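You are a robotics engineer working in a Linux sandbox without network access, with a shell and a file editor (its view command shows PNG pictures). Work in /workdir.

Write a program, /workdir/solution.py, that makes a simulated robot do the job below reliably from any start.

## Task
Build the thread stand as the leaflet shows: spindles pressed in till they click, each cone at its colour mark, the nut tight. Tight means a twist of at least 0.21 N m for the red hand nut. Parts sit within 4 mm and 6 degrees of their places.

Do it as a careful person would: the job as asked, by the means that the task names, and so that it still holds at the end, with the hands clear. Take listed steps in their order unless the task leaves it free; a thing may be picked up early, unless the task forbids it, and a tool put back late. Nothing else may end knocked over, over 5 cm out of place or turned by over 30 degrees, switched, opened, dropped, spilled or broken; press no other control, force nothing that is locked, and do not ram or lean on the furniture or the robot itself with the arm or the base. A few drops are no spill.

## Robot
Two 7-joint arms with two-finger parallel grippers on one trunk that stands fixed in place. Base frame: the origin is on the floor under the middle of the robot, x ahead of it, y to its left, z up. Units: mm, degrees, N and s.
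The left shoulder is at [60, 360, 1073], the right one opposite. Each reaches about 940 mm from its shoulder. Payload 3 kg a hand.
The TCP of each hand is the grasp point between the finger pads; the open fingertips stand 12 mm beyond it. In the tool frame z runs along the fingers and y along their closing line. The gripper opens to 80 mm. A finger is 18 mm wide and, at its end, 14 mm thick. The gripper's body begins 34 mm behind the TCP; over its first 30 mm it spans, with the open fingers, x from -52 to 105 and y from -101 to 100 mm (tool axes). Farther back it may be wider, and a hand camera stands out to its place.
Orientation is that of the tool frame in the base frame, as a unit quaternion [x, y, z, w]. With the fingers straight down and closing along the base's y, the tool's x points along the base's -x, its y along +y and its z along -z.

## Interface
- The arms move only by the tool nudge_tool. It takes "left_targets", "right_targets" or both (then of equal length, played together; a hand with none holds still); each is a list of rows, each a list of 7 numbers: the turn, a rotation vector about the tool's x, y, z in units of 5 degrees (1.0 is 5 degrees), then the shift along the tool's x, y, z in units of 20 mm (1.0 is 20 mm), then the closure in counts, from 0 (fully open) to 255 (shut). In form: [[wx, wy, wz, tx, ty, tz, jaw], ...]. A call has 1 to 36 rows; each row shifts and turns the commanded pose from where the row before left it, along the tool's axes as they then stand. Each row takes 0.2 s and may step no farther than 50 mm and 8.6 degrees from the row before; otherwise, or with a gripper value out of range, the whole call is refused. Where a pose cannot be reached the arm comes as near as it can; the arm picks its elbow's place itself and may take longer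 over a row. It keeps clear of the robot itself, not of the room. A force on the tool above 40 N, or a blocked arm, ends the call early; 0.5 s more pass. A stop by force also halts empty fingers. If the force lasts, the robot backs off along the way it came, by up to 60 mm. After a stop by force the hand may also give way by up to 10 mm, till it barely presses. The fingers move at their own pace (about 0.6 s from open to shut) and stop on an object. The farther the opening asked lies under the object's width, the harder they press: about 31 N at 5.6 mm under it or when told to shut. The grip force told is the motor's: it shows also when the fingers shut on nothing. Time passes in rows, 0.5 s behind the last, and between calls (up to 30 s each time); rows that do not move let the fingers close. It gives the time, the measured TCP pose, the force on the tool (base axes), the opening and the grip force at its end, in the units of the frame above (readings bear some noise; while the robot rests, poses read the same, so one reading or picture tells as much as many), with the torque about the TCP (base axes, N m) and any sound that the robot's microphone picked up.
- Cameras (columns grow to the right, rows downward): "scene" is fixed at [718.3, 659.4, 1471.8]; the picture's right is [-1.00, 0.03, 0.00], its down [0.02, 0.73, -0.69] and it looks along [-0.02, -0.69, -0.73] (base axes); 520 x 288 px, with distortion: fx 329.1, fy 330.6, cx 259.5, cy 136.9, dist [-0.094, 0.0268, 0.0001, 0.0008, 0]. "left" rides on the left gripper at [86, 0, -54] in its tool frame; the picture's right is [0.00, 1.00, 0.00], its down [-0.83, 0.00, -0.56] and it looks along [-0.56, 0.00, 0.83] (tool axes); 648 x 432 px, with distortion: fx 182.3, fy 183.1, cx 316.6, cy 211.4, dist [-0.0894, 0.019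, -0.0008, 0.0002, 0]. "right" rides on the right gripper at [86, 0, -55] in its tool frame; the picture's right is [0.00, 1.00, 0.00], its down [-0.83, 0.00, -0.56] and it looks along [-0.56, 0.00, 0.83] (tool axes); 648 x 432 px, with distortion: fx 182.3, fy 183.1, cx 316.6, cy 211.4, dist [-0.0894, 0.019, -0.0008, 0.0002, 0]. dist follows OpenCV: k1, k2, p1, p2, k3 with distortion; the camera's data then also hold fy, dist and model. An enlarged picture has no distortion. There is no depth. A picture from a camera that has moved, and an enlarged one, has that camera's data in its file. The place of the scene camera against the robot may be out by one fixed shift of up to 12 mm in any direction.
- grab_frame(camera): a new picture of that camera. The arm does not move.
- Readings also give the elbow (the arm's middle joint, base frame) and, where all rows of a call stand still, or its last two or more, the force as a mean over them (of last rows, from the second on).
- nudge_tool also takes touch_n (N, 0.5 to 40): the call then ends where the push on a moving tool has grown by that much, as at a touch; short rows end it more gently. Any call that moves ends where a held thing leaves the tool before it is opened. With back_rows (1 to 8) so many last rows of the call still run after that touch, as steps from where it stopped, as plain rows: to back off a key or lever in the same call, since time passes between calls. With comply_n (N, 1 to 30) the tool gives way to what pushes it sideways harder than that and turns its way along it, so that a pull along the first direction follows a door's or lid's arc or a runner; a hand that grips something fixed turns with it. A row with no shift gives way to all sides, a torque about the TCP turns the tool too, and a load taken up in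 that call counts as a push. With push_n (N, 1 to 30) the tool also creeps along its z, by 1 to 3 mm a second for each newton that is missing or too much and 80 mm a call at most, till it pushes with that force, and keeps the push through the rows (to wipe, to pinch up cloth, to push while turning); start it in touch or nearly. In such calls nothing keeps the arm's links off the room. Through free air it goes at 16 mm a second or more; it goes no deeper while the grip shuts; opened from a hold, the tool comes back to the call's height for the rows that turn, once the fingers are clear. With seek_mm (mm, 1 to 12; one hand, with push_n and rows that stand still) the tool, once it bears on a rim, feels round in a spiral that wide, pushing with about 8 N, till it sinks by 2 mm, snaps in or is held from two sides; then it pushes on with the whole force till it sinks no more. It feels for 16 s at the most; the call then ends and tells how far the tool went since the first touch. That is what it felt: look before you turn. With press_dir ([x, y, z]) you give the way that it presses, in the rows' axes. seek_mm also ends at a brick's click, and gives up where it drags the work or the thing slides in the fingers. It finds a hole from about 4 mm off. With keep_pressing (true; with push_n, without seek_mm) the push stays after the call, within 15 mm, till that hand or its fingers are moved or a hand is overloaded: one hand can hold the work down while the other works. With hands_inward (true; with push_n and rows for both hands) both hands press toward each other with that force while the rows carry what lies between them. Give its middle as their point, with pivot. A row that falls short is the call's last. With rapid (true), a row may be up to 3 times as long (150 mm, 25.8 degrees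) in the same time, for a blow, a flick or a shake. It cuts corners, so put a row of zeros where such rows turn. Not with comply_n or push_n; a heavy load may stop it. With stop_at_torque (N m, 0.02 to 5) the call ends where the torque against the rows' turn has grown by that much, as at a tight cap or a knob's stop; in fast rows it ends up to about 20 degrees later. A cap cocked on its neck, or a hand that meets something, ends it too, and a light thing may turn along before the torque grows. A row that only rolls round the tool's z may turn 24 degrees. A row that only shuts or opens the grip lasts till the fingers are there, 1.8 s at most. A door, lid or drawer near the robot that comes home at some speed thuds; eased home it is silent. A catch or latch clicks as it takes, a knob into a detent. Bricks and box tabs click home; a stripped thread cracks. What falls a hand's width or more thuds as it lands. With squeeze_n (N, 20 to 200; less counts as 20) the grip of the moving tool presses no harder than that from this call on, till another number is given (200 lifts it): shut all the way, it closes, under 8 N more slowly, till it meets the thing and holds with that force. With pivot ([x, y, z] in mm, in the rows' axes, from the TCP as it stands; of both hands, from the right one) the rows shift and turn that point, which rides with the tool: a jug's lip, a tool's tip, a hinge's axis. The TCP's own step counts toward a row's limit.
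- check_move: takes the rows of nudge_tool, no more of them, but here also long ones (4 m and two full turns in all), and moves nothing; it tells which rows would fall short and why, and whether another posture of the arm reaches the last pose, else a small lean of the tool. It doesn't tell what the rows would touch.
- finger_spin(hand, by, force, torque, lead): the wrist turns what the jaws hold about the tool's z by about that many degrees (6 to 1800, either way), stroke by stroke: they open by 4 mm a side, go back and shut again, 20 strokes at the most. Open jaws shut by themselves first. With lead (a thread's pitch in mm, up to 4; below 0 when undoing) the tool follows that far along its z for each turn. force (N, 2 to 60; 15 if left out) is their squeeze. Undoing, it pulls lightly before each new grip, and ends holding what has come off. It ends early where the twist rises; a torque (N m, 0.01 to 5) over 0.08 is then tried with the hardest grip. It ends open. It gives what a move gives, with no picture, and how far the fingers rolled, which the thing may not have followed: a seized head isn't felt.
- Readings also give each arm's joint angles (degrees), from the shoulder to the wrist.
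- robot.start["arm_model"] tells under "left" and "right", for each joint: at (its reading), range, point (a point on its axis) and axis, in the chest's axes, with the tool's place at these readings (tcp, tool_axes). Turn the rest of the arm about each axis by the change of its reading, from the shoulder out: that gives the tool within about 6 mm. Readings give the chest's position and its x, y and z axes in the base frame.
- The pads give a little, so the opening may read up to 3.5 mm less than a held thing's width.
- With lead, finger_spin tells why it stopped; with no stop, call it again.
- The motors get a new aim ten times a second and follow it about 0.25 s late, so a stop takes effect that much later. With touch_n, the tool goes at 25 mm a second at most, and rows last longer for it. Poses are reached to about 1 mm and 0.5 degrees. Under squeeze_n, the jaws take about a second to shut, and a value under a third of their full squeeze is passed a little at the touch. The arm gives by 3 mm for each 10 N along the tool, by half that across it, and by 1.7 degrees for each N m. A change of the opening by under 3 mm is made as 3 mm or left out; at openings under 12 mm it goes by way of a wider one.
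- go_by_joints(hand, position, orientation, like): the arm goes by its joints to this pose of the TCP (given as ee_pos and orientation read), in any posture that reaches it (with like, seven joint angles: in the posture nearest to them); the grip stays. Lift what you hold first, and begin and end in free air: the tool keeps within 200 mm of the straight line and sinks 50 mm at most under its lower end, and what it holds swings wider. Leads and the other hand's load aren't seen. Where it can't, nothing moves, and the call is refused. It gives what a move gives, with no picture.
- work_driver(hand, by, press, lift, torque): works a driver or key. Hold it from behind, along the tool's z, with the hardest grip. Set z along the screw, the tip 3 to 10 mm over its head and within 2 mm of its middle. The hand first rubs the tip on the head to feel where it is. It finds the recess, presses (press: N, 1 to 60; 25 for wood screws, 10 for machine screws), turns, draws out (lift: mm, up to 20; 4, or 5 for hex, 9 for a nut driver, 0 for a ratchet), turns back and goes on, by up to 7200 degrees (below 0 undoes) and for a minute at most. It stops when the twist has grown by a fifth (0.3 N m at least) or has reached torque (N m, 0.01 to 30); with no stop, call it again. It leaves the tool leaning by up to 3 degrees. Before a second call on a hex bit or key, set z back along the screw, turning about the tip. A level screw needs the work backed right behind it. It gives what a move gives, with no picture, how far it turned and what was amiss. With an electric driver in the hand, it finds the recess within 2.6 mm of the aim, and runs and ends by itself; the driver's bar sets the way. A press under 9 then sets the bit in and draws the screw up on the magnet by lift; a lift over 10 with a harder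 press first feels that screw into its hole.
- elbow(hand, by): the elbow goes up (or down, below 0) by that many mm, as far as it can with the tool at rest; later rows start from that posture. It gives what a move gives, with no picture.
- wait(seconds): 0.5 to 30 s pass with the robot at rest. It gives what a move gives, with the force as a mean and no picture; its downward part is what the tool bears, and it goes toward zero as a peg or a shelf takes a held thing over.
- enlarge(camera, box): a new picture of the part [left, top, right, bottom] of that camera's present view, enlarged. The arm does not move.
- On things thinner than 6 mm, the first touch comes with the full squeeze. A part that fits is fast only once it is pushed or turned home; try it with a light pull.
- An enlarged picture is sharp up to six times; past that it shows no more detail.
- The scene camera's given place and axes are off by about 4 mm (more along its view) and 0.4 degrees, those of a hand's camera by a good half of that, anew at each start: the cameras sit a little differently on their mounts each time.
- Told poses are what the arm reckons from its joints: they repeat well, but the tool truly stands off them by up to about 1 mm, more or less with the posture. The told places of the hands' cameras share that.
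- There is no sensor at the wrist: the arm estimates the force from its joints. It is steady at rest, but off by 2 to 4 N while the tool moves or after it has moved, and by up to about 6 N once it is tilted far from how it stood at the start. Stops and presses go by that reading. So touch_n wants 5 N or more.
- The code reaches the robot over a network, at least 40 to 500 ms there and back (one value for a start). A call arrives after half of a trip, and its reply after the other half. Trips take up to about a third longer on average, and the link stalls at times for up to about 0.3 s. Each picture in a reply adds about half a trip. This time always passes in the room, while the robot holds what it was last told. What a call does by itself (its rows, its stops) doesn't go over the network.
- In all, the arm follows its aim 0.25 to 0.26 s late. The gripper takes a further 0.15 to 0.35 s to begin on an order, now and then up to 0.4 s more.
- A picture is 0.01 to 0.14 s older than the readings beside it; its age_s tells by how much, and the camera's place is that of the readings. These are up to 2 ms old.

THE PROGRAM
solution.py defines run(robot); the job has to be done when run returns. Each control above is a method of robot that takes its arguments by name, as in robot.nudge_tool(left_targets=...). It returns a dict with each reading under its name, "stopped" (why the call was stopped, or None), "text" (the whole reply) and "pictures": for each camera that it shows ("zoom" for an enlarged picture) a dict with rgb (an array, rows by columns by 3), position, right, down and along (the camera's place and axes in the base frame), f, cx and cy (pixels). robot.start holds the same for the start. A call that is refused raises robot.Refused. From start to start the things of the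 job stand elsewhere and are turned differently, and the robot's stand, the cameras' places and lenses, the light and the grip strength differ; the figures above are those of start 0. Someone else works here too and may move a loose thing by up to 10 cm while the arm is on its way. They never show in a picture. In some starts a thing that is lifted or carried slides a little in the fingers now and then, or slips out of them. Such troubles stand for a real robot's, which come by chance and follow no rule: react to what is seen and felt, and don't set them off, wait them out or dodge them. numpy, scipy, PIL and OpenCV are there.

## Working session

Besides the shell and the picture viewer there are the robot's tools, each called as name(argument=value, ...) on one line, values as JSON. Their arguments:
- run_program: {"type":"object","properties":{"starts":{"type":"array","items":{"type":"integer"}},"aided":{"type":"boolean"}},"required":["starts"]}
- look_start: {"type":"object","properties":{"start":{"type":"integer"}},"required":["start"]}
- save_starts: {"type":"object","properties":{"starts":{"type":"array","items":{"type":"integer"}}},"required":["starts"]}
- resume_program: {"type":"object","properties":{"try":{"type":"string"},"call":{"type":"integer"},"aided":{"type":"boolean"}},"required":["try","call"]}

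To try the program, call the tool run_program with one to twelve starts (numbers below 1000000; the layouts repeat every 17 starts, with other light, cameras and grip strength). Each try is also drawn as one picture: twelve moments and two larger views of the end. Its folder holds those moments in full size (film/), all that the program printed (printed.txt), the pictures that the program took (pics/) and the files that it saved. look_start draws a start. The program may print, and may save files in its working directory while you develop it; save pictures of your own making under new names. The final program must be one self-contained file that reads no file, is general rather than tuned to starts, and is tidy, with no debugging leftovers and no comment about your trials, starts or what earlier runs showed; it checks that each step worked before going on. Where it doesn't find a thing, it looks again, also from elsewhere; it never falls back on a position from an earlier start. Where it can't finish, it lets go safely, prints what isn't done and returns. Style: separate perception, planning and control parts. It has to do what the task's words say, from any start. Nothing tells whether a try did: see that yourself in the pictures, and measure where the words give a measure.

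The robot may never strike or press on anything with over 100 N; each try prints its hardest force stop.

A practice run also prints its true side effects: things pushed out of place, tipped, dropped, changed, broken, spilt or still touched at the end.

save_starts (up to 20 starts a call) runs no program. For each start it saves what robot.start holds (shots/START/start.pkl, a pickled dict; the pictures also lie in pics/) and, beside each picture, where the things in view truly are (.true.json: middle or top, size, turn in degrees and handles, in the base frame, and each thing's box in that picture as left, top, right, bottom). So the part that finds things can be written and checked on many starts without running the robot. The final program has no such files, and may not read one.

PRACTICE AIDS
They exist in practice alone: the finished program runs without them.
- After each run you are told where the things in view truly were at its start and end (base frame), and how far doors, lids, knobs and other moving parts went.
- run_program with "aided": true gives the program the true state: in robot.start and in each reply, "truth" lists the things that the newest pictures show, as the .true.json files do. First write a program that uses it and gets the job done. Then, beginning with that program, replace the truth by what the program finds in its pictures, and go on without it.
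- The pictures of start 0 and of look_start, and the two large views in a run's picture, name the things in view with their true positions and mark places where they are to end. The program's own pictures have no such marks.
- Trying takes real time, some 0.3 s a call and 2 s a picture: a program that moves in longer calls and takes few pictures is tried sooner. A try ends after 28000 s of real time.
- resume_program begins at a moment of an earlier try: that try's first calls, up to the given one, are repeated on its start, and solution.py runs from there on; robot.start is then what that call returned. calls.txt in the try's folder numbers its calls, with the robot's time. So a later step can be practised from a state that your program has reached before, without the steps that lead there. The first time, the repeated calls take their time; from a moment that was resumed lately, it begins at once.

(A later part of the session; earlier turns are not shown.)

```bash
cd /workdir; sed -n 1,520p src/b_see.py
```

```text
# ================================================================== perception
def step_up(value, width=0.05):
    return 0.5 + 0.5 * np.tanh(value / (2 * width))


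def near_hue(tones, a, b, spread_a, spread_b):
    return np.exp(-((tones[..., 1] - a) / spread_a) ** 2 - ((tones[..., 2] - b) / spread_b) ** 2)


# Tones are log brightness, log red/green and log green/blue, each less that of the table top.
SHADES = {
    "wood": lambda t: near_hue(t, 0.01, 0.02, 0.09, 0.16),
    "grey": lambda t: near_hue(t, -0.21, -0.34, 0.11, 0.14),
    "green": lambda t: near_hue(t, -0.41, -0.24, 0.11, 0.14),
    "red": lambda t: step_up(t[..., 1] - 0.28),
    "blue": lambda t: step_up(-0.62 - t[..., 2]),
    "yellow": lambda t: step_up(t[..., 2] - 0.28) * step_up(0.25 - t[..., 1]),
    "white": lambda t: near_hue(t, -0.19, -0.28, 0.12, 0.16) * step_up(t[..., 0] - 0.05),
    "black": lambda t: SHADES["grey"](t) * step_up(-0.05 - t[..., 0]),
    "light": lambda t: near_hue(t, -0.19, -0.31, 0.12, 0.16) * step_up(t[..., 0] + 0.2),
    "metal": lambda t: near_hue(t, -0.19, -0.31, 0.14, 0.18) * step_up(t[..., 0] + 0.45),
    "steel": lambda t: near_hue(t, -0.2 - 0.06 * t[..., 0], -0.3, 0.09, 0.2),
    "paper": lambda t: step_up(-0.12 - t[..., 2]),
    "bright": lambda t: np.clip(t[..., 0], -1.0, 0.6),
}


class View:
    """One picture, with the means to look up points of the room in it."""

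    def __init__(self, picture, origin, axes, wood=0.0):
        self.origin, self.axes = np.asarray(origin, float), axes
        self.focal = np.array([picture["f"], picture.get("fy", picture["f"])])
        self.middle = np.array([picture["cx"], picture["cy"]])
        self.dist = picture.get("dist")
        logs = np.log(cv2.GaussianBlur(picture["rgb"].astype(np.float32), (0, 0), 0.6) + 4)
        tones = np.dstack([logs.mean(2), logs[..., 0] - logs[..., 1], logs[..., 1] - logs[..., 2]])
        self.tones = (tones - wood).astype(np.float32)

    def project(self, points):
        local = (np.asarray(points, float) - self.origin) @ self.axes.T
        x, y = (local[..., i] / np.maximum(local[..., 2], 1.0) for i in (0, 1))
        if self.dist is not None:
            k1, k2, p1, p2 = self.dist[:4]
            r2 = x * x + y * y
            k = 1 + k1 * r2 + k2 * r2 * r2
            x, y = (x * k + 2 * p1 * x * y + p2 * (r2 + 2 * x * x),
                    y * k + 2 * p2 * x * y + p1 * (r2 + 2 * y * y))
        return np.stack([x, y], -1) * self.focal + self.middle

    def sample(self, points):
        pixels = np.clip(self.project(points), -9999, 9999).astype(np.float32)
        tones = cv2.remap(self.tones, pixels.reshape(-1, pixels.shape[-2], 2), None,
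                          cv2.INTER_LINEAR, borderMode=cv2.BORDER_REPLICATE)
        return tones.reshape(*pixels.shape[:-1], 3)

    def shows(self, points, slope=1.25):
        """Whether the points are in the picture, above the hand's body and not too far aside."""
        local = (np.asarray(points, float) - self.origin) @ self.axes.T
        pixels, size = self.project(points), np.array(self.tones.shape[1::-1])
        inside = ((pixels > 2) & (pixels < size - 3)).all(-1)
        return inside & (local[..., 1] < 0.72 * local[..., 2]) & (
            np.hypot(local[..., 0], local[..., 1]) < slope * local[..., 2])

    def beside_fingers(self, points):
        """Whether the points are off the parts of the picture that the wide open fingers take up."""
        local = (points - self.origin) @ self.axes.T
        return (local[..., 1] < 0.22 * local[..., 2]) | (np.abs(local[..., 0]) < 0.33 * local[..., 2])

    def pixel_size(self, point):
        return float((point - self.origin) @ self.axes[2] / self.focal[0])


def level_grid(area, height, pitch):
    xs, ys = np.arange(area[0], area[1], pitch), np.arange(area[2], area[3], pitch)
    return np.stack(np.meshgrid(xs, ys, [height], indexing="ij"), -1)[:, :, 0]


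def table_tone(view):
    points = level_grid((540, 900, view.origin[1] - 250, view.origin[1] + 250), TABLE, 5.0)
    return np.median(view.sample(points)[view.shows(points)], axis=0)


def find_mount(picture, opening):
    """The camera's true place and axes in the tool frame, from the seams of the finger pads."""
    t, points, normals = np.linspace(-5.5, 5.5, 12), [], []
    for side in (1, -1):
        points += [(8.35, side * (opening / 2 + 9.9), s + 2.5) for s in t]
        points += [(s, side * (opening / 2 + 8.42), -5.7) for s in t]
        normals += [(0, side, 0)] * 2 * len(t)
    points, normals = np.array(points), np.array(normals)
    view, best = View(picture, np.zeros(3), CAMERA_AXES), np.zeros(4)
    for span, count, gap in ((9.0, 19, 1.0), (1.2, 7, 0.5), (0.4, 5, 0.3), (0.15, 5, 0.25)):
        shifts = np.linspace(-span, span, count)
        rolls = np.linspace(-span, span, 5) * 0.6 if span < 2 else [0.0]
        grid = best + np.array(list(itertools.product(shifts, shifts, shifts, rolls)))
        unroll = Rotation.from_rotvec(-np.radians(grid[:, 3:]) * CAMERA_AXES[2]).as_matrix()
        seen = np.einsum("gij,gnj->gni", unroll,
                         points - CAMERA_PLACE - (grid[:, :3] @ CAMERA_AXES)[:, None])
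        rise = (view.sample(seen + gap * normals) - view.sample(seen - gap * normals))[..., 0]
        scores = (np.minimum(rise, 0.8) if gap > 0.4 else rise).mean(1)
        best = grid[scores.argmax()]
    if scores.max() < 0.4:
        return None
    roll = Rotation.from_rotvec(np.radians(best[3]) * CAMERA_AXES[2])
    return CAMERA_PLACE + best[:3] @ CAMERA_AXES, roll.apply(CAMERA_AXES)


# An outline is an array of rows: point, normal, and the sign of the step in brightness
# along the normal (0 where any change of tone will do).
def circle(radius, z, sign=0, x=0.0, y=0.0, count=40):
    normals = heading_fan(count)
    return np.c_[normals * radius + (x, y, z), normals, np.full(count, sign)]


def heading_fan(count):
    angles = np.arange(count) * 2 * np.pi / count
    return np.c_[np.cos(angles), np.sin(angles), np.zeros(count)]


def rectangle(half_x, half_y, z, sign=0, x=0.0, y=0.0, count=8):
    rows = []
    for side, t in itertools.product((1, -1), np.linspace(-0.8, 0.8, count)):
        rows.append((x + side * half_x, y + t * half_y, z, side, 0, 0, sign))
        rows.append((x + t * half_x, y + side * half_y, z, 0, side, 0, sign))
    return np.array(rows)


def flanks(kind, start, end, count, radius=None):
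    """Both sides of a fallen part, between two distances from its foot."""
    return np.array([(s - HEIGHT[kind] / 2, side * (radius or radius_at(kind, s)), radius_at(kind, s),
                      0, side, 0, 0) for s in np.linspace(start, end, count) for side in (1, -1)])


def rim(kind, s, start, end, count):
    """A line across a fallen part at a distance s from its foot, on both sides of its axis."""
    return np.array([(s - HEIGHT[kind] / 2, side * y, radius_at(kind, s), 1, 0, 0, 0)
                     for y in np.linspace(start, end, count) for side in (1, -1)])


def silhouette(kind, tilt, distance):
    """The edge of a tilted round part about its middle, from straight above, and its bore if that shows."""
    ends = [circle(radius_at(kind, s), s - HEIGHT[kind] / 2)[:, :3] for s in (0, HEIGHT[kind])]
    bore = circle(4.5 if kind == "nut" else 5.6, HEIGHT[kind] / 2 * np.sign(90 - tilt), count=20)
    turn = Rotation.from_euler("y", -tilt, degrees=True)
    ends, bore[:, :3] = turn.apply(np.vstack(ends)), turn.apply(bore[:, :3])
    hull = cv2.convexHull((ends[:, :2] / (1 - ends[:, 2:] / distance)).astype(np.float32))[:, 0]
    lengths = np.cumsum(np.linalg.norm(hull - np.roll(hull, 1, axis=0), axis=1))
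    x, y = (np.interp(np.arange(50) * lengths[-1] / 50, lengths, xy, period=lengths[-1]) for xy in hull.T)
    normals = np.c_[np.roll(y, -1) - np.roll(y, 1), np.roll(x, 1) - np.roll(x, -1)]
    edge = np.c_[x, y, 0 * x, normals / np.linalg.norm(normals, axis=1, keepdims=True), 0 * x, 0 * x]
    return np.vstack([edge, bore]) if abs(90 - tilt) > 35 else edge


def hidden(points, origin, solids):
    """Which points have one of the prisms between them and the camera."""
    blocked, sight = np.zeros(len(points), bool), origin - points
    for prism, part in itertools.product(solids, (0.3, 0.65, 1.0)):
        climb = np.clip(part * (prism[6] - points[:, 2]) / sight[:, 2], 0, 1)
        blocked |= (climb > 0.004) & (side_distance(points + climb[:, None] * sight, prism) < 1e-9)
    return blocked


MAST_OUTLINE = np.vstack([rectangle(8.0, 8.0, MAST_SHOULDER), rectangle(5.5, 5.5, MAST_TENON),
                          circle(2.6, 213.0, count=24)])
ROD_TOPS = {"spindle": circle(4.5, 100.0, -1), "mast": MAST_OUTLINE}
EYELETS = np.vstack([circle(7.0, 12.0, -1, 0.0, y, 16) for y in STATIONS])
OUTLINES = {
    "plate": circle(27.7, 10.0, count=60),
    "holder": np.vstack([circle(13.4, 34.0), circle(5.6, 34.0, 1)]),
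    "cone": np.vstack([circle(10.15, 108.0), circle(8.2, 108.0, 1)]),
    "nut": np.vstack([circle(14.8, 16.0), circle(7.5, 16.0), circle(4.5, 16.0, 1)]),
    "seated holder": circle(16.5, 0.0),
    "spindle": np.vstack([circle(5.0, 99.1), circle(4.02, 100.0)]),
    "spindle foot": circle(5.0, 1.0)[np.r_[-9:10]],
    "mast": MAST_OUTLINE,
    "mast foot": np.array([*((8, y, 0, 1, 0, 0, 0) for y in np.linspace(-6, 6, 12)),
                           *((8, 8 * side, z, 0, side, 0, 0) for side in (1, -1)
                             for z in range(3, 40, 6))]),
    "bar": np.vstack([rectangle(11.0, 140.0, 12.0, count=16), rectangle(5.9, 5.9, 12.0, count=4),
                      EYELETS]),
    "base": np.vstack([rectangle(55.0, 160.0, BASE_TOP - 2, count=20),
                       *(rectangle(6.5, 16.0, BASE_TOP, 0, MARK_X, y, 4) for y in STATIONS)]),
    "boss": np.vstack([circle(11.55, BOSS_TOP), circle(6.45, BOSS_TOP), circle(5.1, BOSS_TOP - 1.3, 1)]),
    "socket": np.vstack([rectangle(14.0, 14.0, SOCKET_TOP), rectangle(8.5, 8.5, SOCKET_TOP - 2, 1)]),
    "fallen spindle": np.vstack([flanks("spindle", 3, 97, 20), rim("spindle", 0, 0.4, 3.2, 5),
                                 rim("spindle", 100, 0.4, 3.2, 5)]),
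    "fallen holder": np.vstack([flanks("holder", 3, 31, 14), rim("holder", 0, 1, 14, 7),
                                rim("holder", 34, 1, 11, 7)]),
    "fallen cone": np.vstack([flanks("cone", 6, 92, 20), flanks("cone", 100, 106, 4, 10.0),
                              rim("cone", 0, 2, 23, 6), rim("cone", 108, 1, 8, 4)]),
    "fallen mast": np.vstack([flanks("mast", 4, 185, 20), flanks("mast", 191, 198, 4, 5.5),
                              flanks("mast", 202, 211, 4, 4.0), rim("mast", 0, 0.5, 6.5, 5)]),
}


def edge_strength(view, points, normals, signs, gap):
    change = view.sample(points + gap * normals) - view.sample(points - gap * normals)
    any_change = np.sqrt(change[..., 0] ** 2 + 4 * (change[..., 1:] ** 2).sum(-1))
    strength = np.where(signs == 0, any_change, signs * change[..., 0])
    return strength / (np.abs(strength) + 0.15)


def fit_outline(view, outline, place, yaw=0.0, reach=4.0, turn=0.0, rise=0.0):
    """Slides an outline over a view: within reach sideways, turn in yaw and rise in height.

    Returns the place, the yaw and how well edges of the picture bear the outline out (0 to 1).
    """
    outline = outline[view.shows(turned(outline[:, :3], yaw) + place, 2.0)]
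    if len(outline) < 12:
        return np.array(place, float), yaw, 0.0
    centre = turned(outline[:, :3].mean(0), yaw) + place
    pixel, sight = view.pixel_size(centre), centre - view.origin
    moves = np.array([[1, 0, 0], [0, 1, 0], sight / sight[2]])
    spans, offset = np.array([reach, reach, rise, turn], float), np.zeros(4)
    count = int(np.clip(reach / max(0.7, pixel), 3, 12))
    counts = np.array([count, count, 3, 3])
    while True:
        step = spans / counts
        grid = offset + np.array(list(itertools.product(
            *(np.linspace(-s, s, 2 * n + 1) if s else [0.0] for s, n in zip(spans, counts)))))
        spin = Rotation.from_euler("z", yaw + grid[:, 3:], degrees=True).as_matrix()
        points = outline[:, :3] @ spin.swapaxes(1, 2) + (place + grid[:, :3] @ moves)[:, None]
        scores = edge_strength(view, points, outline[:, 3:6] @ spin.swapaxes(1, 2), outline[:, 6],
                               max(0.8 * step[0], 1.3 * pixel)).mean(1)
        offset = grid[scores.argmax()]
        if step[0] < 0.25 * pixel:
            return place + offset[:3] @ moves, yaw + offset[3], float(scores.max())
        spans, counts = step * (1.2, 1.2, 1.5, 1.5), np.array([3, 3, 3, 3])


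# A pattern is a list of rings: height, inner radius, outer radius, shade, weight.
def cone_pattern(colour):
    return [(8, 20, 24, colour, 0.25), (40, 17, 20, colour, 0.25), (70, 15, 17, colour, 0.2),
            (98, 12, 15, colour, 0.3), (108, 0, 6, colour, -0.3), (2, 31, 35, colour, -0.2),
            (98, 21, 25, colour, -0.2)]


PATTERNS = {
    "plate": [(10, 9, 25, "black", 1.0), (10, 32, 37, "grey", -0.7), (10, 32, 37, "wood", 0.2)],
    "holder": [(34, 7.5, 11.5, "light", 0.6), (34, 7.5, 11.5, "bright", 0.35),
               (34, 0, 3.5, "bright", -0.35), (34, 16, 20, "light", -0.4),
               (34, 16, 20, "black", -0.1), (0, 0, 12, "wood", -0.4), (0, 22, 30, "green", -0.5)],
    "nut": [(16, 9, 13, "red", 1.0), (16, 0, 5, "red", -0.3), (8, 21, 27, "red", -1.5),
            (8, 21, 27, "grey", -0.5), (8, 21, 27, "green", -1.0)],
    "spindle": [(100, 0, 3.2, "light", 1.1), (100, 8, 12, "grey", -1.5),
                (100, 8, 12, "green", -1.0)],
    "stray spindle": [(100, 0, 3.2, "light", 0.8), (100, 0, 3.2, "bright", 0.5),
                      (100, 7, 11, "light", -1.2), (100, 7, 11, "bright", -0.3)],
    "stray mast": [(213, 0, 3, "metal", 0.4), (200, 0, 5, "metal", 0.3), (189, 0, 7, "metal", 0.4),
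                   (213, 9, 14, "metal", -0.4), (189, 15, 20, "metal", -0.6)],
    **{colour: cone_pattern(colour) for colour in COLOURS},
}


def spot(view, pattern, foot, area, pitch=1.5, least=0.4, spacing=20.0):
    """Places in an area where a round thing standing at height foot fits the picture, best first."""
    margin = pitch * np.ceil(40 / pitch)
    area = np.array(area) + (-margin, margin, -margin, margin)
    total, planes = 0.0, {}
    for z, inner, outer, shade, weight in pattern:
        if z not in planes:
            planes[z] = view.sample(level_grid(area, foot + z, pitch))
        steps = np.arange(-int(outer / pitch), int(outer / pitch) + 1) * pitch
        radius = np.hypot(*np.meshgrid(steps, steps))
        ring = ((radius >= inner) & (radius <= outer)).astype(np.float32)
        total = total + weight * cv2.filter2D(SHADES[shade](planes[z]), -1, ring / ring.sum())
    grid = level_grid(area, foot, pitch)
    total[~(view.shows(grid) & view.shows(grid + max(planes) * UP))] = -1
    edge = int(margin / pitch)
    total, grid = total[edge:-edge, edge:-edge], grid[edge:-edge, edge:-edge]
    found = []
    while total.max() > least and len(found) < 12:
        index = np.unravel_index(total.argmax(), total.shape)
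        found.append((grid[index], float(total[index])))
        total[np.hypot(*(grid[..., i] - grid[index][i] for i in (0, 1))) < spacing] = -1
    return found


def shade_map(view, shade, grid, solids=()):
    """How much of a shade each point shows. If any prisms are given, they and the fingers do not count."""
    cover = (SHADES[shade](view.sample(grid)) * view.shows(grid, 1.8)).astype(np.float32)
    if len(solids):
        points = grid[cover > 0.05]
        cover[cover > 0.05] *= view.beside_fingers(points) & ~hidden(points, view.origin, solids)
    return cover


def spot_oblong(view, shade, half_x, half_y, z, area, pitch=3.0, solids=()):
    """The place, yaw and score of the oblong of a shade that fits best."""
    grid = level_grid(area, TABLE + z, pitch)
    cover = shade_map(view, shade, grid, solids)
    steps = np.arange(-int((half_y + 30) / pitch), int((half_y + 30) / pitch) + 1) * pitch
    cells = np.stack(np.meshgrid(steps, steps, indexing="ij"), -1)
    best = (None, 0.0, -1.0)
    for yaw in range(-90, 90, 3):
        outside = np.maximum(np.abs(cells @ heading(yaw)[:2]) - half_x,
                             np.abs(cells @ heading(yaw + 90)[:2]) - half_y)
        body, edge = outside < -1, (outside > 4) & (outside < 14)
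        kernel = (body / body.sum() - edge / edge.sum()).astype(np.float32)
        scores = cv2.filter2D(cover, -1, kernel, borderType=cv2.BORDER_CONSTANT)
        if scores.max() > best[2]:
            index = np.unravel_index(scores.argmax(), scores.shape)
            best = (grid[index] - z * UP, float(yaw), float(scores.max()))
    return best


LEAST_SCORE = {"plate": 0.9, "holder": 0.62, "nut": 0.42, "spindle": 0.8, **dict.fromkeys(COLOURS, 0.58)}
LEAST_QUALITY = {"plate": 0.5, "holder": 0.5, "nut": 0.6, "spindle": 0.5, "cone": 0.64, "base": 0.6}


def extent(thing, sinks):
    """The points that a view must take in for recognising a thing."""
    points = turned(OUTLINES[thing.kind][:, :3], thing.yaw) + thing.place
    return np.vstack([points - sink * UP for sink in (0, *sinks)])


def thread_colour(view, place):
    """The shade round the tip of a cone; white, which shadows tint, is what is left over."""
    tones = view.sample(circle(14.0, 98.0)[:, :3] + place)
    return next((shade for shade in ("red", "blue", "yellow", "green", "wood")
                 if SHADES[shade](tones).mean() > 0.4), "white")


def recognise(view, thing, reach, sinks=(), behind=(), turn=3.0, least=0.45):
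    """The thing as the view shows it within reach of its place, or None.

    It may also stand lower by about one of the sinks, if that fits clearly better.
    Edges that lie behind the given things are left out.
    """
    outline, turn = OUTLINES[thing.kind], turn * (thing.kind in ("bar", "mast"))
    solids = np.vstack([prisms(behind, swell=2.5), prisms([thing] * (thing.kind == "mast"))])
    outline = outline[~hidden(thing.place + turned(outline[:, :3], thing.yaw), view.origin, solids)]
    level = fit_outline(view, outline, thing.place, thing.yaw, reach, turn)
    fits = [fit_outline(view, outline, thing.place - sink * UP, thing.yaw, reach, turn, 7.0)
            for sink in sinks]
    fits = [fit for fit in fits if abs(fit[0][2] - thing.place[2]) > 2 and fit[2] > level[2] + 0.04]
    place, yaw, quality = max([level, *fits], key=lambda fit: fit[2])
    if thing.kind in ROD_TOPS and quality < 0.62:
        top = view.sample(circle(2.0, HEIGHT[thing.kind])[:, :3] + place)
        quality *= SHADES["steel"](top).mean() > 0.4
    if quality < least or thing.colour not in ("", thread_colour(view, place)):
        return None
    return Thing(thing.kind, place, yaw, thing.colour)


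def lookalikes(known, kind):
    """The things that a search for a dropped part must not look at, as prisms."""
    return prisms([thing for thing in known
                   if thing.kind == kind or thing.kind not in ("base", "rack", "plate", "nut")], 4.0)


def spot_standing(view, kind, area, known, footing):
    """The likeliest place in an area for a rod that has come down on its foot, or None.

    For any rod, footing tells the height at which it would rest.
    """
    best, least = None, 0.64
    for ledge in (0.0, RACK_FLOOR, HEIGHT["plate"], BASE_TOP, HEIGHT["rack"], BOSS_TOP):
        for place, _ in spot(view, PATTERNS[f"stray {kind}"], TABLE + ledge, area, least=0.5):
            ray = place + HEIGHT[kind] * UP - view.origin
            beyond = view.origin + ray[None] * (TABLE - view.origin[2]) / ray[2]
            if (abs(footing(Thing(kind, place)) - place[2]) < 2 and view.beside_fingers(beyond)
                    and not hidden(beyond, view.origin, lookalikes(known, kind))):
                place, yaw, quality = max((fit_outline(view, ROD_TOPS[kind], place, yaw, 3.0, 15.0)
                                           for yaw in (-30, 0, 30)), key=lambda fit: fit[2])
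                if quality > least:
                    best, least = Thing(kind, place, yaw), quality
    return best


def dropped_shade(kind, colour):
    return {"plate": "black", "nut": "red"}.get(kind) or {"": "metal", "white": "paper"}.get(colour, colour)


def spot_dropped(view, kind, colour, area, known):
    """The likeliest place in an area for a part that has fallen over or tumbled, or None."""
    radius, shade, solids = radius_at(kind, HEIGHT[kind] / 2), dropped_shade(kind, colour), lookalikes(known, kind)
    if f"fallen {kind}" in SHAPES:
        place, yaw, score = spot_oblong(view, shade, radius, 0.47 * HEIGHT[kind], radius, area, 2.0, solids)
        return Thing(f"fallen {kind}", place, wrap(yaw + 90, 180), colour) if score > 0.35 else None
    grid = level_grid(area, TABLE + 9.0, 2.0)
    share = cv2.GaussianBlur(shade_map(view, shade, grid, solids), (0, 0), 0.3 * radius)
    place = grid[np.unravel_index(share.argmax(), share.shape)] - 9.0 * UP
    return Thing(f"tumbled {kind}", place) if share.max() > 0.15 else None


def fits_on_side(view, guess):
    """Yields ways in which a part may lie on its side: quality, thing and points on its surface."""
    kind, length = f"fallen {guess.part}", HEIGHT[guess.part]
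    turns = {"holder": range(0, 360, 15), "spindle": [0]}.get(guess.part, [0, 180])
    slides = {"holder": [0], "mast": range(-32, 33, 16)}.get(guess.part, [-16, 0, 16])
    for turn, slide in itertools.product(turns, slides) if kind in SHAPES else ():
        place, yaw, quality = fit_outline(view, OUTLINES[kind], guess.point(slide), guess.yaw + turn, 9.0, 6.0)
        thing = Thing(kind, place, wrap(yaw), guess.colour)
        yield quality, thing, [thing.point(along * length, 0.0, 0.8 * HEIGHT[kind])
                               for along in np.linspace(-0.35, 0.35, 15)]


def fits_tumbled(view, guess):
    """The like for a squat part at any tilt."""
    part, kind = guess.part, f"tumbled {guess.part}"
    for tilt in TILTS.get(part, ()):
        middle = guess.place + UP * (TAPERS[part][0] * np.sin(np.radians(tilt))
                                     + HEIGHT[part] / 2 * abs(np.cos(np.radians(tilt))))
        outline = silhouette(part, tilt, view.origin[2] - middle[2])
        yaws, turn = (range(0, 360, 12), 12.0) if tilt % 180 else ([0], 0.0)
        for reach, rise in ((18.0, 12.0), (3.0, 6.0)):
            middle, yaw, _ = max((fit_outline(view, outline, middle, yaw, reach) for yaw in yaws),
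                                 key=lambda fit: fit[2])
            middle, yaw, quality = fit_outline(view, outline, middle, yaw, 3.0, turn, rise)
        yield (quality, Thing(kind, middle - HEIGHT[kind] / 2 * UP, wrap(yaw), tilt=tilt),
               middle + turned(0.75 * outline[:50, :3], yaw))


def recognise_dropped(view, guess):
    """A fallen or tumbled part as a close-up from straight above shows it, or None."""
    quality, thing, surface = max((*fits_on_side(view, guess), *fits_tumbled(view, guess)), key=lambda fit: fit[0])
    match = SHADES[dropped_shade(thing.part, thing.colour)](view.sample(surface)).mean()
    return thing if quality > 0.54 and match > 0.5 else None


def find_round(view, kind, area, foot):
    """The upright parts of a kind in an area, each with a score."""
    found = []
    for colour in COLOURS if kind == "cone" else ("",):
        name = colour or kind
        for place, score in spot(view, PATTERNS[name], foot, area, least=LEAST_SCORE[name]):
            place, _, quality = fit_outline(view, OUTLINES[kind], place)
            if quality >= LEAST_QUALITY[kind]:
                found.append((Thing(kind, place, 0.0, colour), score + quality))
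    return found


def find_bar(view):
    """The bar, as a dark strip that shows at least three of its eyelets."""
    place, yaw, _ = spot_oblong(view, "black", 11.0, 140.0, HEIGHT["bar"], WORK_AREA)
    sides = OUTLINES["bar"][np.abs(OUTLINES["bar"][:, 0]) == 11]
    place, yaw, _ = fit_outline(view, sides, place, yaw, 5.0, 3.0)
    places = place + np.outer(np.arange(-150, 151, 1.5), heading(yaw + 90))
    rims = turned(EYELETS[:, :3], yaw) + places[:, None]
    strength = edge_strength(view, rims, turned(EYELETS[:, 3:6], yaw), EYELETS[:, 6], 2.0)
    support = np.sort((strength * view.shows(rims, 1.8)).reshape(len(places), 4, -1).mean(2))[:, 1]
    if support.max() < 0.55:
        return []
    place, yaw, quality = fit_outline(view, OUTLINES["bar"], places[support.argmax()], yaw, 3.0, 2.0)
    return [(Thing("bar", place, yaw), quality)]


def find_base(view):
    """The base, turned so that its marks lie at MARK_X, and the station of each colour."""
    place, yaw, _ = spot_oblong(view, "green", 55.0, 160.0, BASE_TOP, WORK_AREA)
    place, yaw, quality = max((fit_outline(view, OUTLINES["base"], place, yaw + turn, 5.0, 3.0)
                               for turn in (0, 180)), key=lambda fit: fit[2])
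    base = Thing("base", place, wrap(yaw))
    tones = view.sample([[base.point(MARK_X, station + y, BASE_TOP) for y in (-8, 0, 8)]
                         for station in STATIONS])
    match = {colour: SHADES[colour](tones).mean(1) for colour in COLOURS}
    order = max(itertools.permutations(COLOURS),
                key=lambda order: sum(match[colour][i] for i, colour in enumerate(order)))
    if quality < LEAST_QUALITY["base"] or sum(match[c][i] for i, c in enumerate(order)) < 2.4:
        return None
    return base, dict(zip(order, STATIONS))


def find_leaflet(view):
    """The leaflet, by its foot: a long line with the table before it and paper behind."""
    leaflet, least = None, 0.6
    for yaw in range(-24, 25, 2):
        grid = level_grid((-130, 130, -450, 450), TABLE, 4.0) @ turned(np.eye(3), yaw) + (970, 0, 0)
        paper = SHADES["paper"](view.sample(grid))
        scores = cv2.blur((paper[3:] - paper[:-3]) * view.shows(grid[3:], 2.2), (105, 1))
        if scores.max() > least:
            row, column = np.unravel_index(scores.argmax(), scores.shape)
            leaflet, least = Thing("leaflet", grid[row + 1, column], yaw), scores.max()
    return leaflet


def find_rack(view, spindles):
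    """The rack and the parts in it, from a full row of spindles."""
    for first, last in itertools.combinations(spindles, 2):
        pitch = (last.place - first.place) / 3
        row = [[other for other in spindles if apart(other.place, first.place + i * pitch) < 5]
               for i in range(4)]
        if all(row) and abs(np.linalg.norm(pitch) - RACK_PITCH) < 3:
            yaw = wrap(bearing(pitch) + 90, 180)
            ends = (first.place - pitch, last.place + pitch)
            end = max(ends, key=lambda end: fit_outline(view, MAST_OUTLINE, end, yaw)[2])
            middle = min(row[1][0].place, row[2][0].place, key=lambda place: apart(place, end))
            return (Thing("rack", middle - RACK_FLOOR * UP, yaw),
                    [Thing("mast", end, yaw), *(near[0] for near in row)])
    return None


def find_parts(view, area, fitted):
    """The loose parts in an area, surest first, less those that are only fitted ones seen askew."""
    def top(thing):
        return view.project(thing.point(z=HEIGHT[thing.kind]))

    kinds = [kind for kind in COUNT if sum(thing.kind == kind for thing in fitted) < COUNT[kind]]
    found = find_bar(view) if "bar" in kinds else []
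    for kind in ("spindle", "plate", "holder", "cone", "nut"):
        if kind in kinds:
            found += find_round(view, kind, area, TABLE + RACK_FLOOR * (kind == "spindle"))
    return [thing for thing, _ in sorted(found, key=lambda pair: -pair[1])
            if not any(other.kind == thing.kind and np.linalg.norm(top(other) - top(thing))
                       * view.pixel_size(other.place) < 20 for other in fitted)]


class Camera:
    """A hand's camera. Its pose on the hand is calibrated from the fingers and from parallax."""

    def __init__(self, robot, side):
        self.robot, self.side, self.wood = robot, side, 0.0
        self.place, self.axes = CAMERA_PLACE, CAMERA_AXES
        self.frame = View(robot.start["pictures"][side], CAMERA_PLACE, CAMERA_AXES)

    def view(self, picture, tcp, tool=None):
        if tool is None:
            tool = np.array([picture[axis] for axis in ("right", "down", "along")]).T @ CAMERA_AXES
```

```bash
cd /workdir; sed -n 520,548p src/b_see.py; sed -n 1,330p src/c_plan.py
```

```text
            tool = np.array([picture[axis] for axis in ("right", "down", "along")]).T @ CAMERA_AXES
        return View(picture, tcp + tool @ self.place, self.axes @ tool.T, self.wood)

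    def wide(self, tcp):
        return self.view(self.robot.grab_frame(camera=self.side)["pictures"][self.side], tcp)

    def enlarged(self, box):
        box = [float(edge) for edge in box]
        return self.robot.enlarge(camera=self.side, box=box)["pictures"]["zoom"]

    def close_up(self, points, tcp, tool=None):
        """An enlarged view that takes in these points of the tool frame."""
        pixels, size = self.frame.project(points), np.array(self.frame.tones.shape[1::-1])
        half = np.clip(((np.ptp(pixels, axis=0) / 2 + 16) / (3, 2)).max(), 18, 108) * np.array([3, 2])
        middle = np.clip((pixels.min(0) + pixels.max(0)) / 2, half, size - half)
        return self.view(self.enlarged([*(middle - half), *(middle + half)]), tcp, tool)

    def calibrate_on_fingers(self, opening):
        mount = find_mount(self.enlarged([205, 215, 429, 364]), opening)
        if mount:
            self.place, self.axes = mount
        return bool(mount)

    def calibrate_on_parallax(self, tool, climb, drift):
        """Corrects the tilt, given how far a fixed thing seemed to drift as the hand climbed."""
        turn = Rotation.from_rotvec(tool.inv().apply(np.cross(UP, drift) / climb))
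        self.place, self.axes = turn.apply(self.place), turn.apply(self.axes)


# ================================================================== planning
@dataclass(frozen=True)
class Handling:
    """How a kind of part is taken. A hold is the TCP's distance behind its axis and above its foot."""
    width: float
    opening: float
    holds: tuple
    leans: tuple = (20, 25, 30, 35, 40)
    faces: tuple = ()


HANDLING = {
    "spindle": Handling(10, 24, ((0, 76), (0, 88)), (25, 30, 35, 40, 50)),
    "plate": Handling(56, 69, ((1, 16.5), (4, 16.5))),
    "holder": Handling(29.5, 44, ((0, 26), (4, 26))),
    "cone": Handling(40, 56, ((0, 88), (0, 98))),
    "mast": Handling(16, 32, ((0, 168),), (40, 45), (0, 90, 180, 270)),
    "bar": Handling(22, 38, ((0, 17), (20, 17), (40, 17)), (20, 30, 35, 40), (90, 270)),
    "nut": Handling(30, 44, ((1, 17),), (30, 35, 40)),
}

# A fallen part is taken this far from its foot, by a hand that leans back and then tips it up.
RIGHTING_HOLDS = {"spindle": 72.0, "holder": 20.0, "cone": 80.0, "mast": 135.0}
RIGHTING_LEAN = -24.0


def sag(kind):
    """How far a part may slide down in the fingers and still be held."""
    return 30.0 if HEIGHT[kind] > 50 else 4.0


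def headroom(balls, obstacles, margins):
    """How far each set of balls (x, y, z, radius) must rise to clear the obstacles by each margin."""
    need, lowest = np.zeros((len(margins), len(balls))), balls[..., 2] - balls[..., 3]
    rows, columns = np.nonzero(lowest < obstacles[:, 6].max() + max(margins))
    balls, lowest = balls[rows, columns], lowest[rows, columns]
    for prism in obstacles:
        low = np.flatnonzero(lowest < prism[6] + max(margins))
        distance = np.maximum(side_distance(balls[low], prism), 0)
        for lifts, margin in zip(need, margins):
            slack = (balls[low, 3] + margin) ** 2 - distance ** 2
            over = low[slack > 0]
            np.maximum.at(lifts, rows[over], prism[6] + np.sqrt(slack[slack > 0]) - balls[over, 2])
    return need


def hand_balls(opening):
    """The hand as points and balls (x, y, z, radius) in the tool frame."""
    balls = [(90, 0, -66, 20), (66, 0, -75, 8), (54, 0, -80, 8), (42, 0, -85, 8),
             (0, 0, -135, 46), (0, 0, -170, 50), (0, 0, -207, 55)]
    for z, x, part, side in itertools.product(range(12, -31, -7), (-9, 0, 9), (0, 0.5, 1), (1, -1)):
        balls.append((x, side * (opening / 2 + part * np.interp(z, (-23, -6), (26, 14.5))), z, 0))
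    for z, y in itertools.product((-36, -46, -58, -72, -88, -106), np.linspace(-101, 101, 31)):
        half = np.interp(z, (-106, -36), (31, 18.5))
        balls += [(x, y, z, 0) for x in np.linspace(-half, half, 6 if z == -36 else 2)]
    balls += [(*corner, 0) for corner in itertools.product(
        (-28, -40, -52), (-16, -8, 0, 8, 16), (-46, -58, -70, -82))]
    return np.array(balls, float)


class Linkage:
    """The kinematics of one arm, for telling beforehand what it can reach."""

    def __init__(self, start, side, pose):
        model, chest = start["arm_model"][side], np.array(start["chest axes"], float)
        self.joints = np.array(model["point"]) @ chest + start["chest position"]
        self.axes = np.array(model["axis"]) @ chest
        self.rest, self.rest_pose = np.array(model["at"], float), pose
        self.low, self.high = np.array(model["range"], float).T

    def azimuth(self, poses):
        return bearing(poses[..., :3] - self.joints[0])

    def forward(self, angles):
        """Joint places, joint axes, TCP and tool axes for rows of joint angles."""
        turn, shift = np.tile(np.eye(3), (len(angles), 1, 1)), np.zeros((len(angles), 3))
        joints, axes = [], []
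        for joint, axis, change in zip(self.joints, self.axes, np.radians(angles - self.rest).T):
            joints.append(turn @ joint + shift)
            axes.append(turn @ axis)
            turn = turn @ Rotation.from_rotvec(np.outer(change, axis)).as_matrix()
            shift = joints[-1] - turn @ joint
        return (np.stack(joints, 1), np.stack(axes, 1), turn @ self.rest_pose[:3] + shift,
                turn @ attitude(self.rest_pose).as_matrix())

    def solve(self, poses):
        """For each pose, with the elbow up: the strain of the posture (inf out of reach), its angles."""
        swing = self.azimuth(poses) - self.azimuth(self.rest_pose)
        angles = np.tile([0.0, 35.0, 0.0, 85.0, 0.0, 35.0, 0.0], (len(poses), 1))
        angles[:, 0] = self.rest[0] + self.axes[0, 2] * swing
        angles[:, 6] = self.rest[6] + self.axes[6, 2] * (poses[:, 3] - self.rest_pose[3] - swing)
        wanted, elbow_up = attitude(poses).as_matrix(), 0.02 * np.eye(7)[[2] * len(poses), None]
        low, high = self.low + (5, 5, 5, 32, 5, 5, 5), self.high - 5
        for _ in range(30):
            stiffness = np.where((angles < low) | (angles > high), 0.3, 1e-3)
            angles = np.clip(angles, low, high)
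            joints, axes, tcp, tool = self.forward(angles)
            twist = Rotation.from_matrix(wanted @ tool.swapaxes(1, 2)).as_rotvec()
            miss = np.c_[(poses[:, :3] - tcp) / 300, twist, -0.02 * np.radians(angles[:, 2])]
            slopes = np.concatenate([np.cross(axes, tcp[:, None] - joints) / 300, axes], 2)
            slopes = np.concatenate([slopes, elbow_up.swapaxes(1, 2)], 2)
            step = np.linalg.solve(slopes @ slopes.swapaxes(1, 2) + stiffness[:, None] * np.eye(7),
                                   slopes @ miss[..., None])[..., 0]
            angles = angles + np.clip(np.degrees(step), -20, 20)
        room = np.minimum(angles - low, high - angles)
        strain = 0.3 * np.maximum((12, 12, 12, 22, 12, 12, 12) - room, 0).sum(1)
        strain += 0.05 * np.abs(angles[:, 2]) + 0.15 * np.maximum(5 - angles[:, 1], 0)
        return np.where(np.abs(miss[:, :6]).max(1) < 0.004, strain, np.inf), angles

    def body(self, poses, angles, opening):
        """The hand, wrist and forearm at each pose, as balls in the base frame."""
        hand, joints = hand_balls(opening), self.forward(angles)[0]
        places = hand[:, :3] @ attitude(poses).as_matrix().swapaxes(1, 2) + poses[:, None, :3]
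        forearm = np.stack([joints[:, 5] + t * (joints[:, 3] - joints[:, 5])
                            for t in (0, 0.25, 0.5)], 1)
        radii = np.tile(np.r_[hand[:, 3], 70, 70, 60], (len(poses), 1))
        return np.dstack([np.concatenate([places, forearm], 1), radii])


@dataclass(frozen=True)
class Grip:
    side: str
    lean: float
    behind: float
    above: float

    def pose(self, place, yaw):
        return np.r_[place + self.above * UP - self.behind * heading(yaw), yaw, self.lean]

    def place(self, pose):
        return pose[:3] - self.above * UP + self.behind * heading(pose[3])


def hand_yaws(linkage, thing, faces):
    """The yaws at which a hand may hold a thing by these faces, or by any side if it has none."""
    if faces:
        return [thing.yaw + face + turn for face in faces
                for turn in (-720, -360, 0, 360) if abs(thing.yaw + face + turn) < 330]
    azimuth = linkage.azimuth(thing.place)
    return [thing.yaw + 5.0 * (round((azimuth - thing.yaw) / 5) + step) for step in range(-16, 17)]


def rate_poses(linkage, poses, opening, obstacles, rise):
    """The cost of being at each pose and rising from there, and how much higher the hand has room."""
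    cost, angles = linkage.solve(poses)
    usable, lift = np.isfinite(cost), np.full(len(poses), np.inf)
    if usable.any():
        poses = poses[usable]
        tight, roomy, wide = headroom(linkage.body(poses, angles[usable], opening), obstacles, (3.5, 7, 14))
        cost[usable] = (np.maximum(cost[usable], linkage.solve(shifted(poses, rise * UP))[0])
                        + 0.12 * tight + 2.0 * (roomy > tight + 4) + 1.0 * (wide > tight + 11)
                        + 0.015 * np.abs(poses[:, 3] - linkage.azimuth(poses))
                        + 0.04 * np.maximum(np.abs(poses[:, 1] - linkage.joints[0, 1]) - 540, 0))
        lift[usable] = tight
    return cost, lift


def rate_grips(linkage, side, thing, obstacles, rise, drop=0.0, handling=None):
    """The best way for each grip to be at a thing and rise from there: grip -> (cost, pose).

    Where the hand finds no room, it may stay up to drop mm higher.
    """
    handling, best = handling or HANDLING[thing.kind], {}
    options = [(Grip(side, lean, *hold), yaw) for lean in handling.leans
               for hold in handling.holds for yaw in hand_yaws(linkage, thing, handling.faces)]
    poses = np.array([grip.pose(thing.place, yaw) for grip, yaw in options])
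    costs, lifts = rate_poses(linkage, poses, handling.opening, obstacles, rise)
    for (grip, _), pose, cost, lift in zip(options, poses, costs, lifts):
        cost += 0.1 * abs(grip.behind) + 0.5 * handling.holds.index((grip.behind, grip.above))
        if lift <= drop and cost < best.get(grip, (np.inf,))[0]:
            best[grip] = (cost, shifted(pose, lift * UP))
    return best


@dataclass
class Goal:
    """Where a part is to stand, and how it gets there.

    Its foot meets the stand at the height mouth, the guide is what to sight before that,
    and the part may be let go up to drop mm above its seat.
    """
    thing: Thing
    mouth: float
    guide: Thing = None
    drop: float = 0.0


@dataclass
class Transfer:
    thing: Thing
    goal: Goal
    grip: Grip
    pick: np.ndarray
    release: np.ndarray
    opening: float = 0.0


class Scene:
    """What is known to lie about, and what has been fitted to the base."""

    def __init__(self):
        self.base = self.rack = self.leaflet = None
        self.loose, self.fallen, self.fitted, self.doubted, self.holes, self.marks = [], [], [], [], [], {}

    def parts(self, kind, colour=""):
        return [thing for thing in self.loose if (thing.kind, thing.colour) == (kind, colour)]

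    def lacks(self, kind, colour):
        known = sum((thing.part, thing.colour) == (kind, colour) for thing in self.things())
        return known < (1 if colour else COUNT[kind])

    def still_to_fit(self):
        counts = {kind: count - sum(thing.kind == kind for thing in self.fitted) for kind, count in COUNT.items()}
        return [f"{count} {kind}{'s' * (count > 1)}" for kind, count in counts.items() if count]

    def things(self):
        return [*filter(None, (self.base, self.rack, self.leaflet)), *self.fitted, *self.loose, *self.fallen]

    def landmarks(self):
        """All that is known to be in sight, with the colour marks."""
        return self.things() + [Thing("mark", self.base.point(MARK_X, station, BASE_TOP), self.base.yaw)
                                for station in STATIONS]

    def dropped(self, kind, colour):
        return [thing for thing in self.fallen if (thing.part, thing.colour) == (kind, colour)]

    def without(self, things):
        others = copy.copy(self)
        others.loose, others.fallen = ([thing for thing in group if thing not in things]
                                       for group in (self.loose, self.fallen))
        return others

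    def obstacles(self, without=None):
        return prisms([thing for thing in self.things() if thing is not without])

    def ground(self, without=None):
        """The obstacles and the table, for a hand that may go down till it touches them."""
        table = (700, 0, 0, 900, 900, 0, TABLE)
        return np.vstack([self.obstacles(without), table]) - (0, 0, 0, 0, 0, 0, 3)

    def hole_of(self, thing):
        """The hole of the rack that a rod stands or leans in, if any."""
        return next((hole for hole in self.holes if hole.kind == thing.kind
                     and apart(hole.place, thing.place) < 0.16 * HEIGHT[thing.kind]), None)

    def footing(self, thing):
        """The height at which a dropped thing rests, if it is upright."""
        return TABLE + RACK_FLOOR if self.hole_of(thing) else floor(thing.place, self.obstacles(thing))

    def bed(self, thing):
        """Gives a fallen part the height and slope at which it rests on what lies under it."""
        if thing.kind.startswith("tumbled"):
            return thing
        spans, slopes = np.linspace(-0.45, 0.45, 31) * HEIGHT[thing.part], np.linspace(-0.6, 0.6, 25)
        points = thing.place + np.outer(spans, heading(thing.yaw))
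        middles = (floor(points, self.obstacles(thing)) - np.outer(slopes, spans)).max(1)
        best = (middles + np.abs(slopes)).argmin()
        thing.place[2], thing.slope = middles[best], slopes[best]
        return thing

    def doubt(self, thing):
        """Forgets a part that was not to be had as it seemed to stand; it may have tumbled."""
        self.loose = [other for other in self.loose if other is not thing]
        self.doubted.append(thing)

    def believes(self, thing):
        """Whether what a wide view takes for an upright part can be trusted to be one."""
        if thing.kind == "spindle":
            return not self.rack or self.hole_of(thing)
        props = prisms([other for other in self.things() if other.kind in ("base", "rack", "bar")])
        if thing.kind == "plate" and any(side_distance(thing.place, prism) < 29 for prism in props):
            return False
        return thing.kind not in TILTS or not any(other.part == thing.kind and apart(other.place, thing.place) < 12
                                                  for other in self.doubted + self.fallen)

    def notice(self, found, view, area):
        """Takes in what a view shows. A part found in a new place replaces one that it misses."""
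        confirmed = []
        for thing in filter(self.believes, found):
            known = [other for other in self.parts(thing.kind, thing.colour)
                     if apart(other.place, thing.place) < 10]
            if known:
                known[0].place = thing.place
                known[0].yaw = thing.yaw if thing.kind == "bar" else known[0].yaw
            else:
                self.loose.append(thing)
            confirmed += known or [thing]
        for thing in confirmed:
            kin = [other for other in self.loose + self.fitted if other.name == thing.name]
            missed = [other for other in self.parts(thing.kind, thing.colour)
                      if other not in confirmed and within(other.place, area)
                      and view.shows(other.point(z=HEIGHT[other.kind]))]
            if missed and len(kin) > (1 if thing.colour else COUNT[thing.kind]):
                self.loose.remove(missed[0])

    def set_rack(self, rack, parts):
        self.rack, self.holes = rack, copy.deepcopy(parts)
        self.loose = [thing for thing in self.loose if thing.kind != "spindle"] + parts

    def move_base(self, base, marks):
        if self.base and apart(base.place, self.base.place) < 3 and abs(base.yaw - self.base.yaw) < 1:
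            return
        for thing in self.fitted:
            thing.place = base.point(*turned(thing.place - self.base.place, -self.base.yaw))
            thing.yaw += base.yaw - self.base.yaw
        self.base, self.marks = base, self.marks or marks

    def goal(self, kind, station, colour=""):
        def on_base(kind, z, colour=""):
            return Thing(kind, self.base.point(ROW_X, station, z), self.base.yaw, colour)

        if kind == "spindle":
            return Goal(on_base(kind, SPINDLE_LOOSE), TABLE + BOSS_TOP, on_base("boss", 0))
        if kind == "mast":
            return Goal(on_base(kind, MAST_HOME), TABLE + SOCKET_TOP, on_base("socket", 0))
        if kind in ("bar", "nut"):
            seat = MAST_HOME + BAR_SEAT + (HEIGHT["bar"] if kind == "nut" else 0)
            return Goal(on_base(kind, seat), TABLE + MAST_HOME + HEIGHT["mast"],
                        on_base("mast", MAST_HOME), 8.0 if kind == "nut" else 0.0)
        seat = BOSS_TOP + (0 if kind == "plate" else HEIGHT["plate"])
        return Goal(on_base(kind, seat, colour), TABLE + SPINDLE_HOME + HEIGHT["spindle"],
                    on_base("spindle", SPINDLE_HOME), 20.0 if kind == "cone" else 55.0)

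    def resting_places(self, kind, area=(570, 750, -200, 201)):
        """Goals where a part can be left for a new grip, roomiest first."""
        if kind == "spindle":
            goals = [self.goal(kind, station) for station in sorted(STATIONS, key=abs)]
            return [goal for goal in goals if all(apart(goal.thing.place, thing.place) > 10
                                                  for thing in self.fitted + self.loose)]
        return [Goal(Thing(kind, spot), TABLE) for spot in self.free_spots(area, HANDLING[kind].width / 2 + 6)]
```

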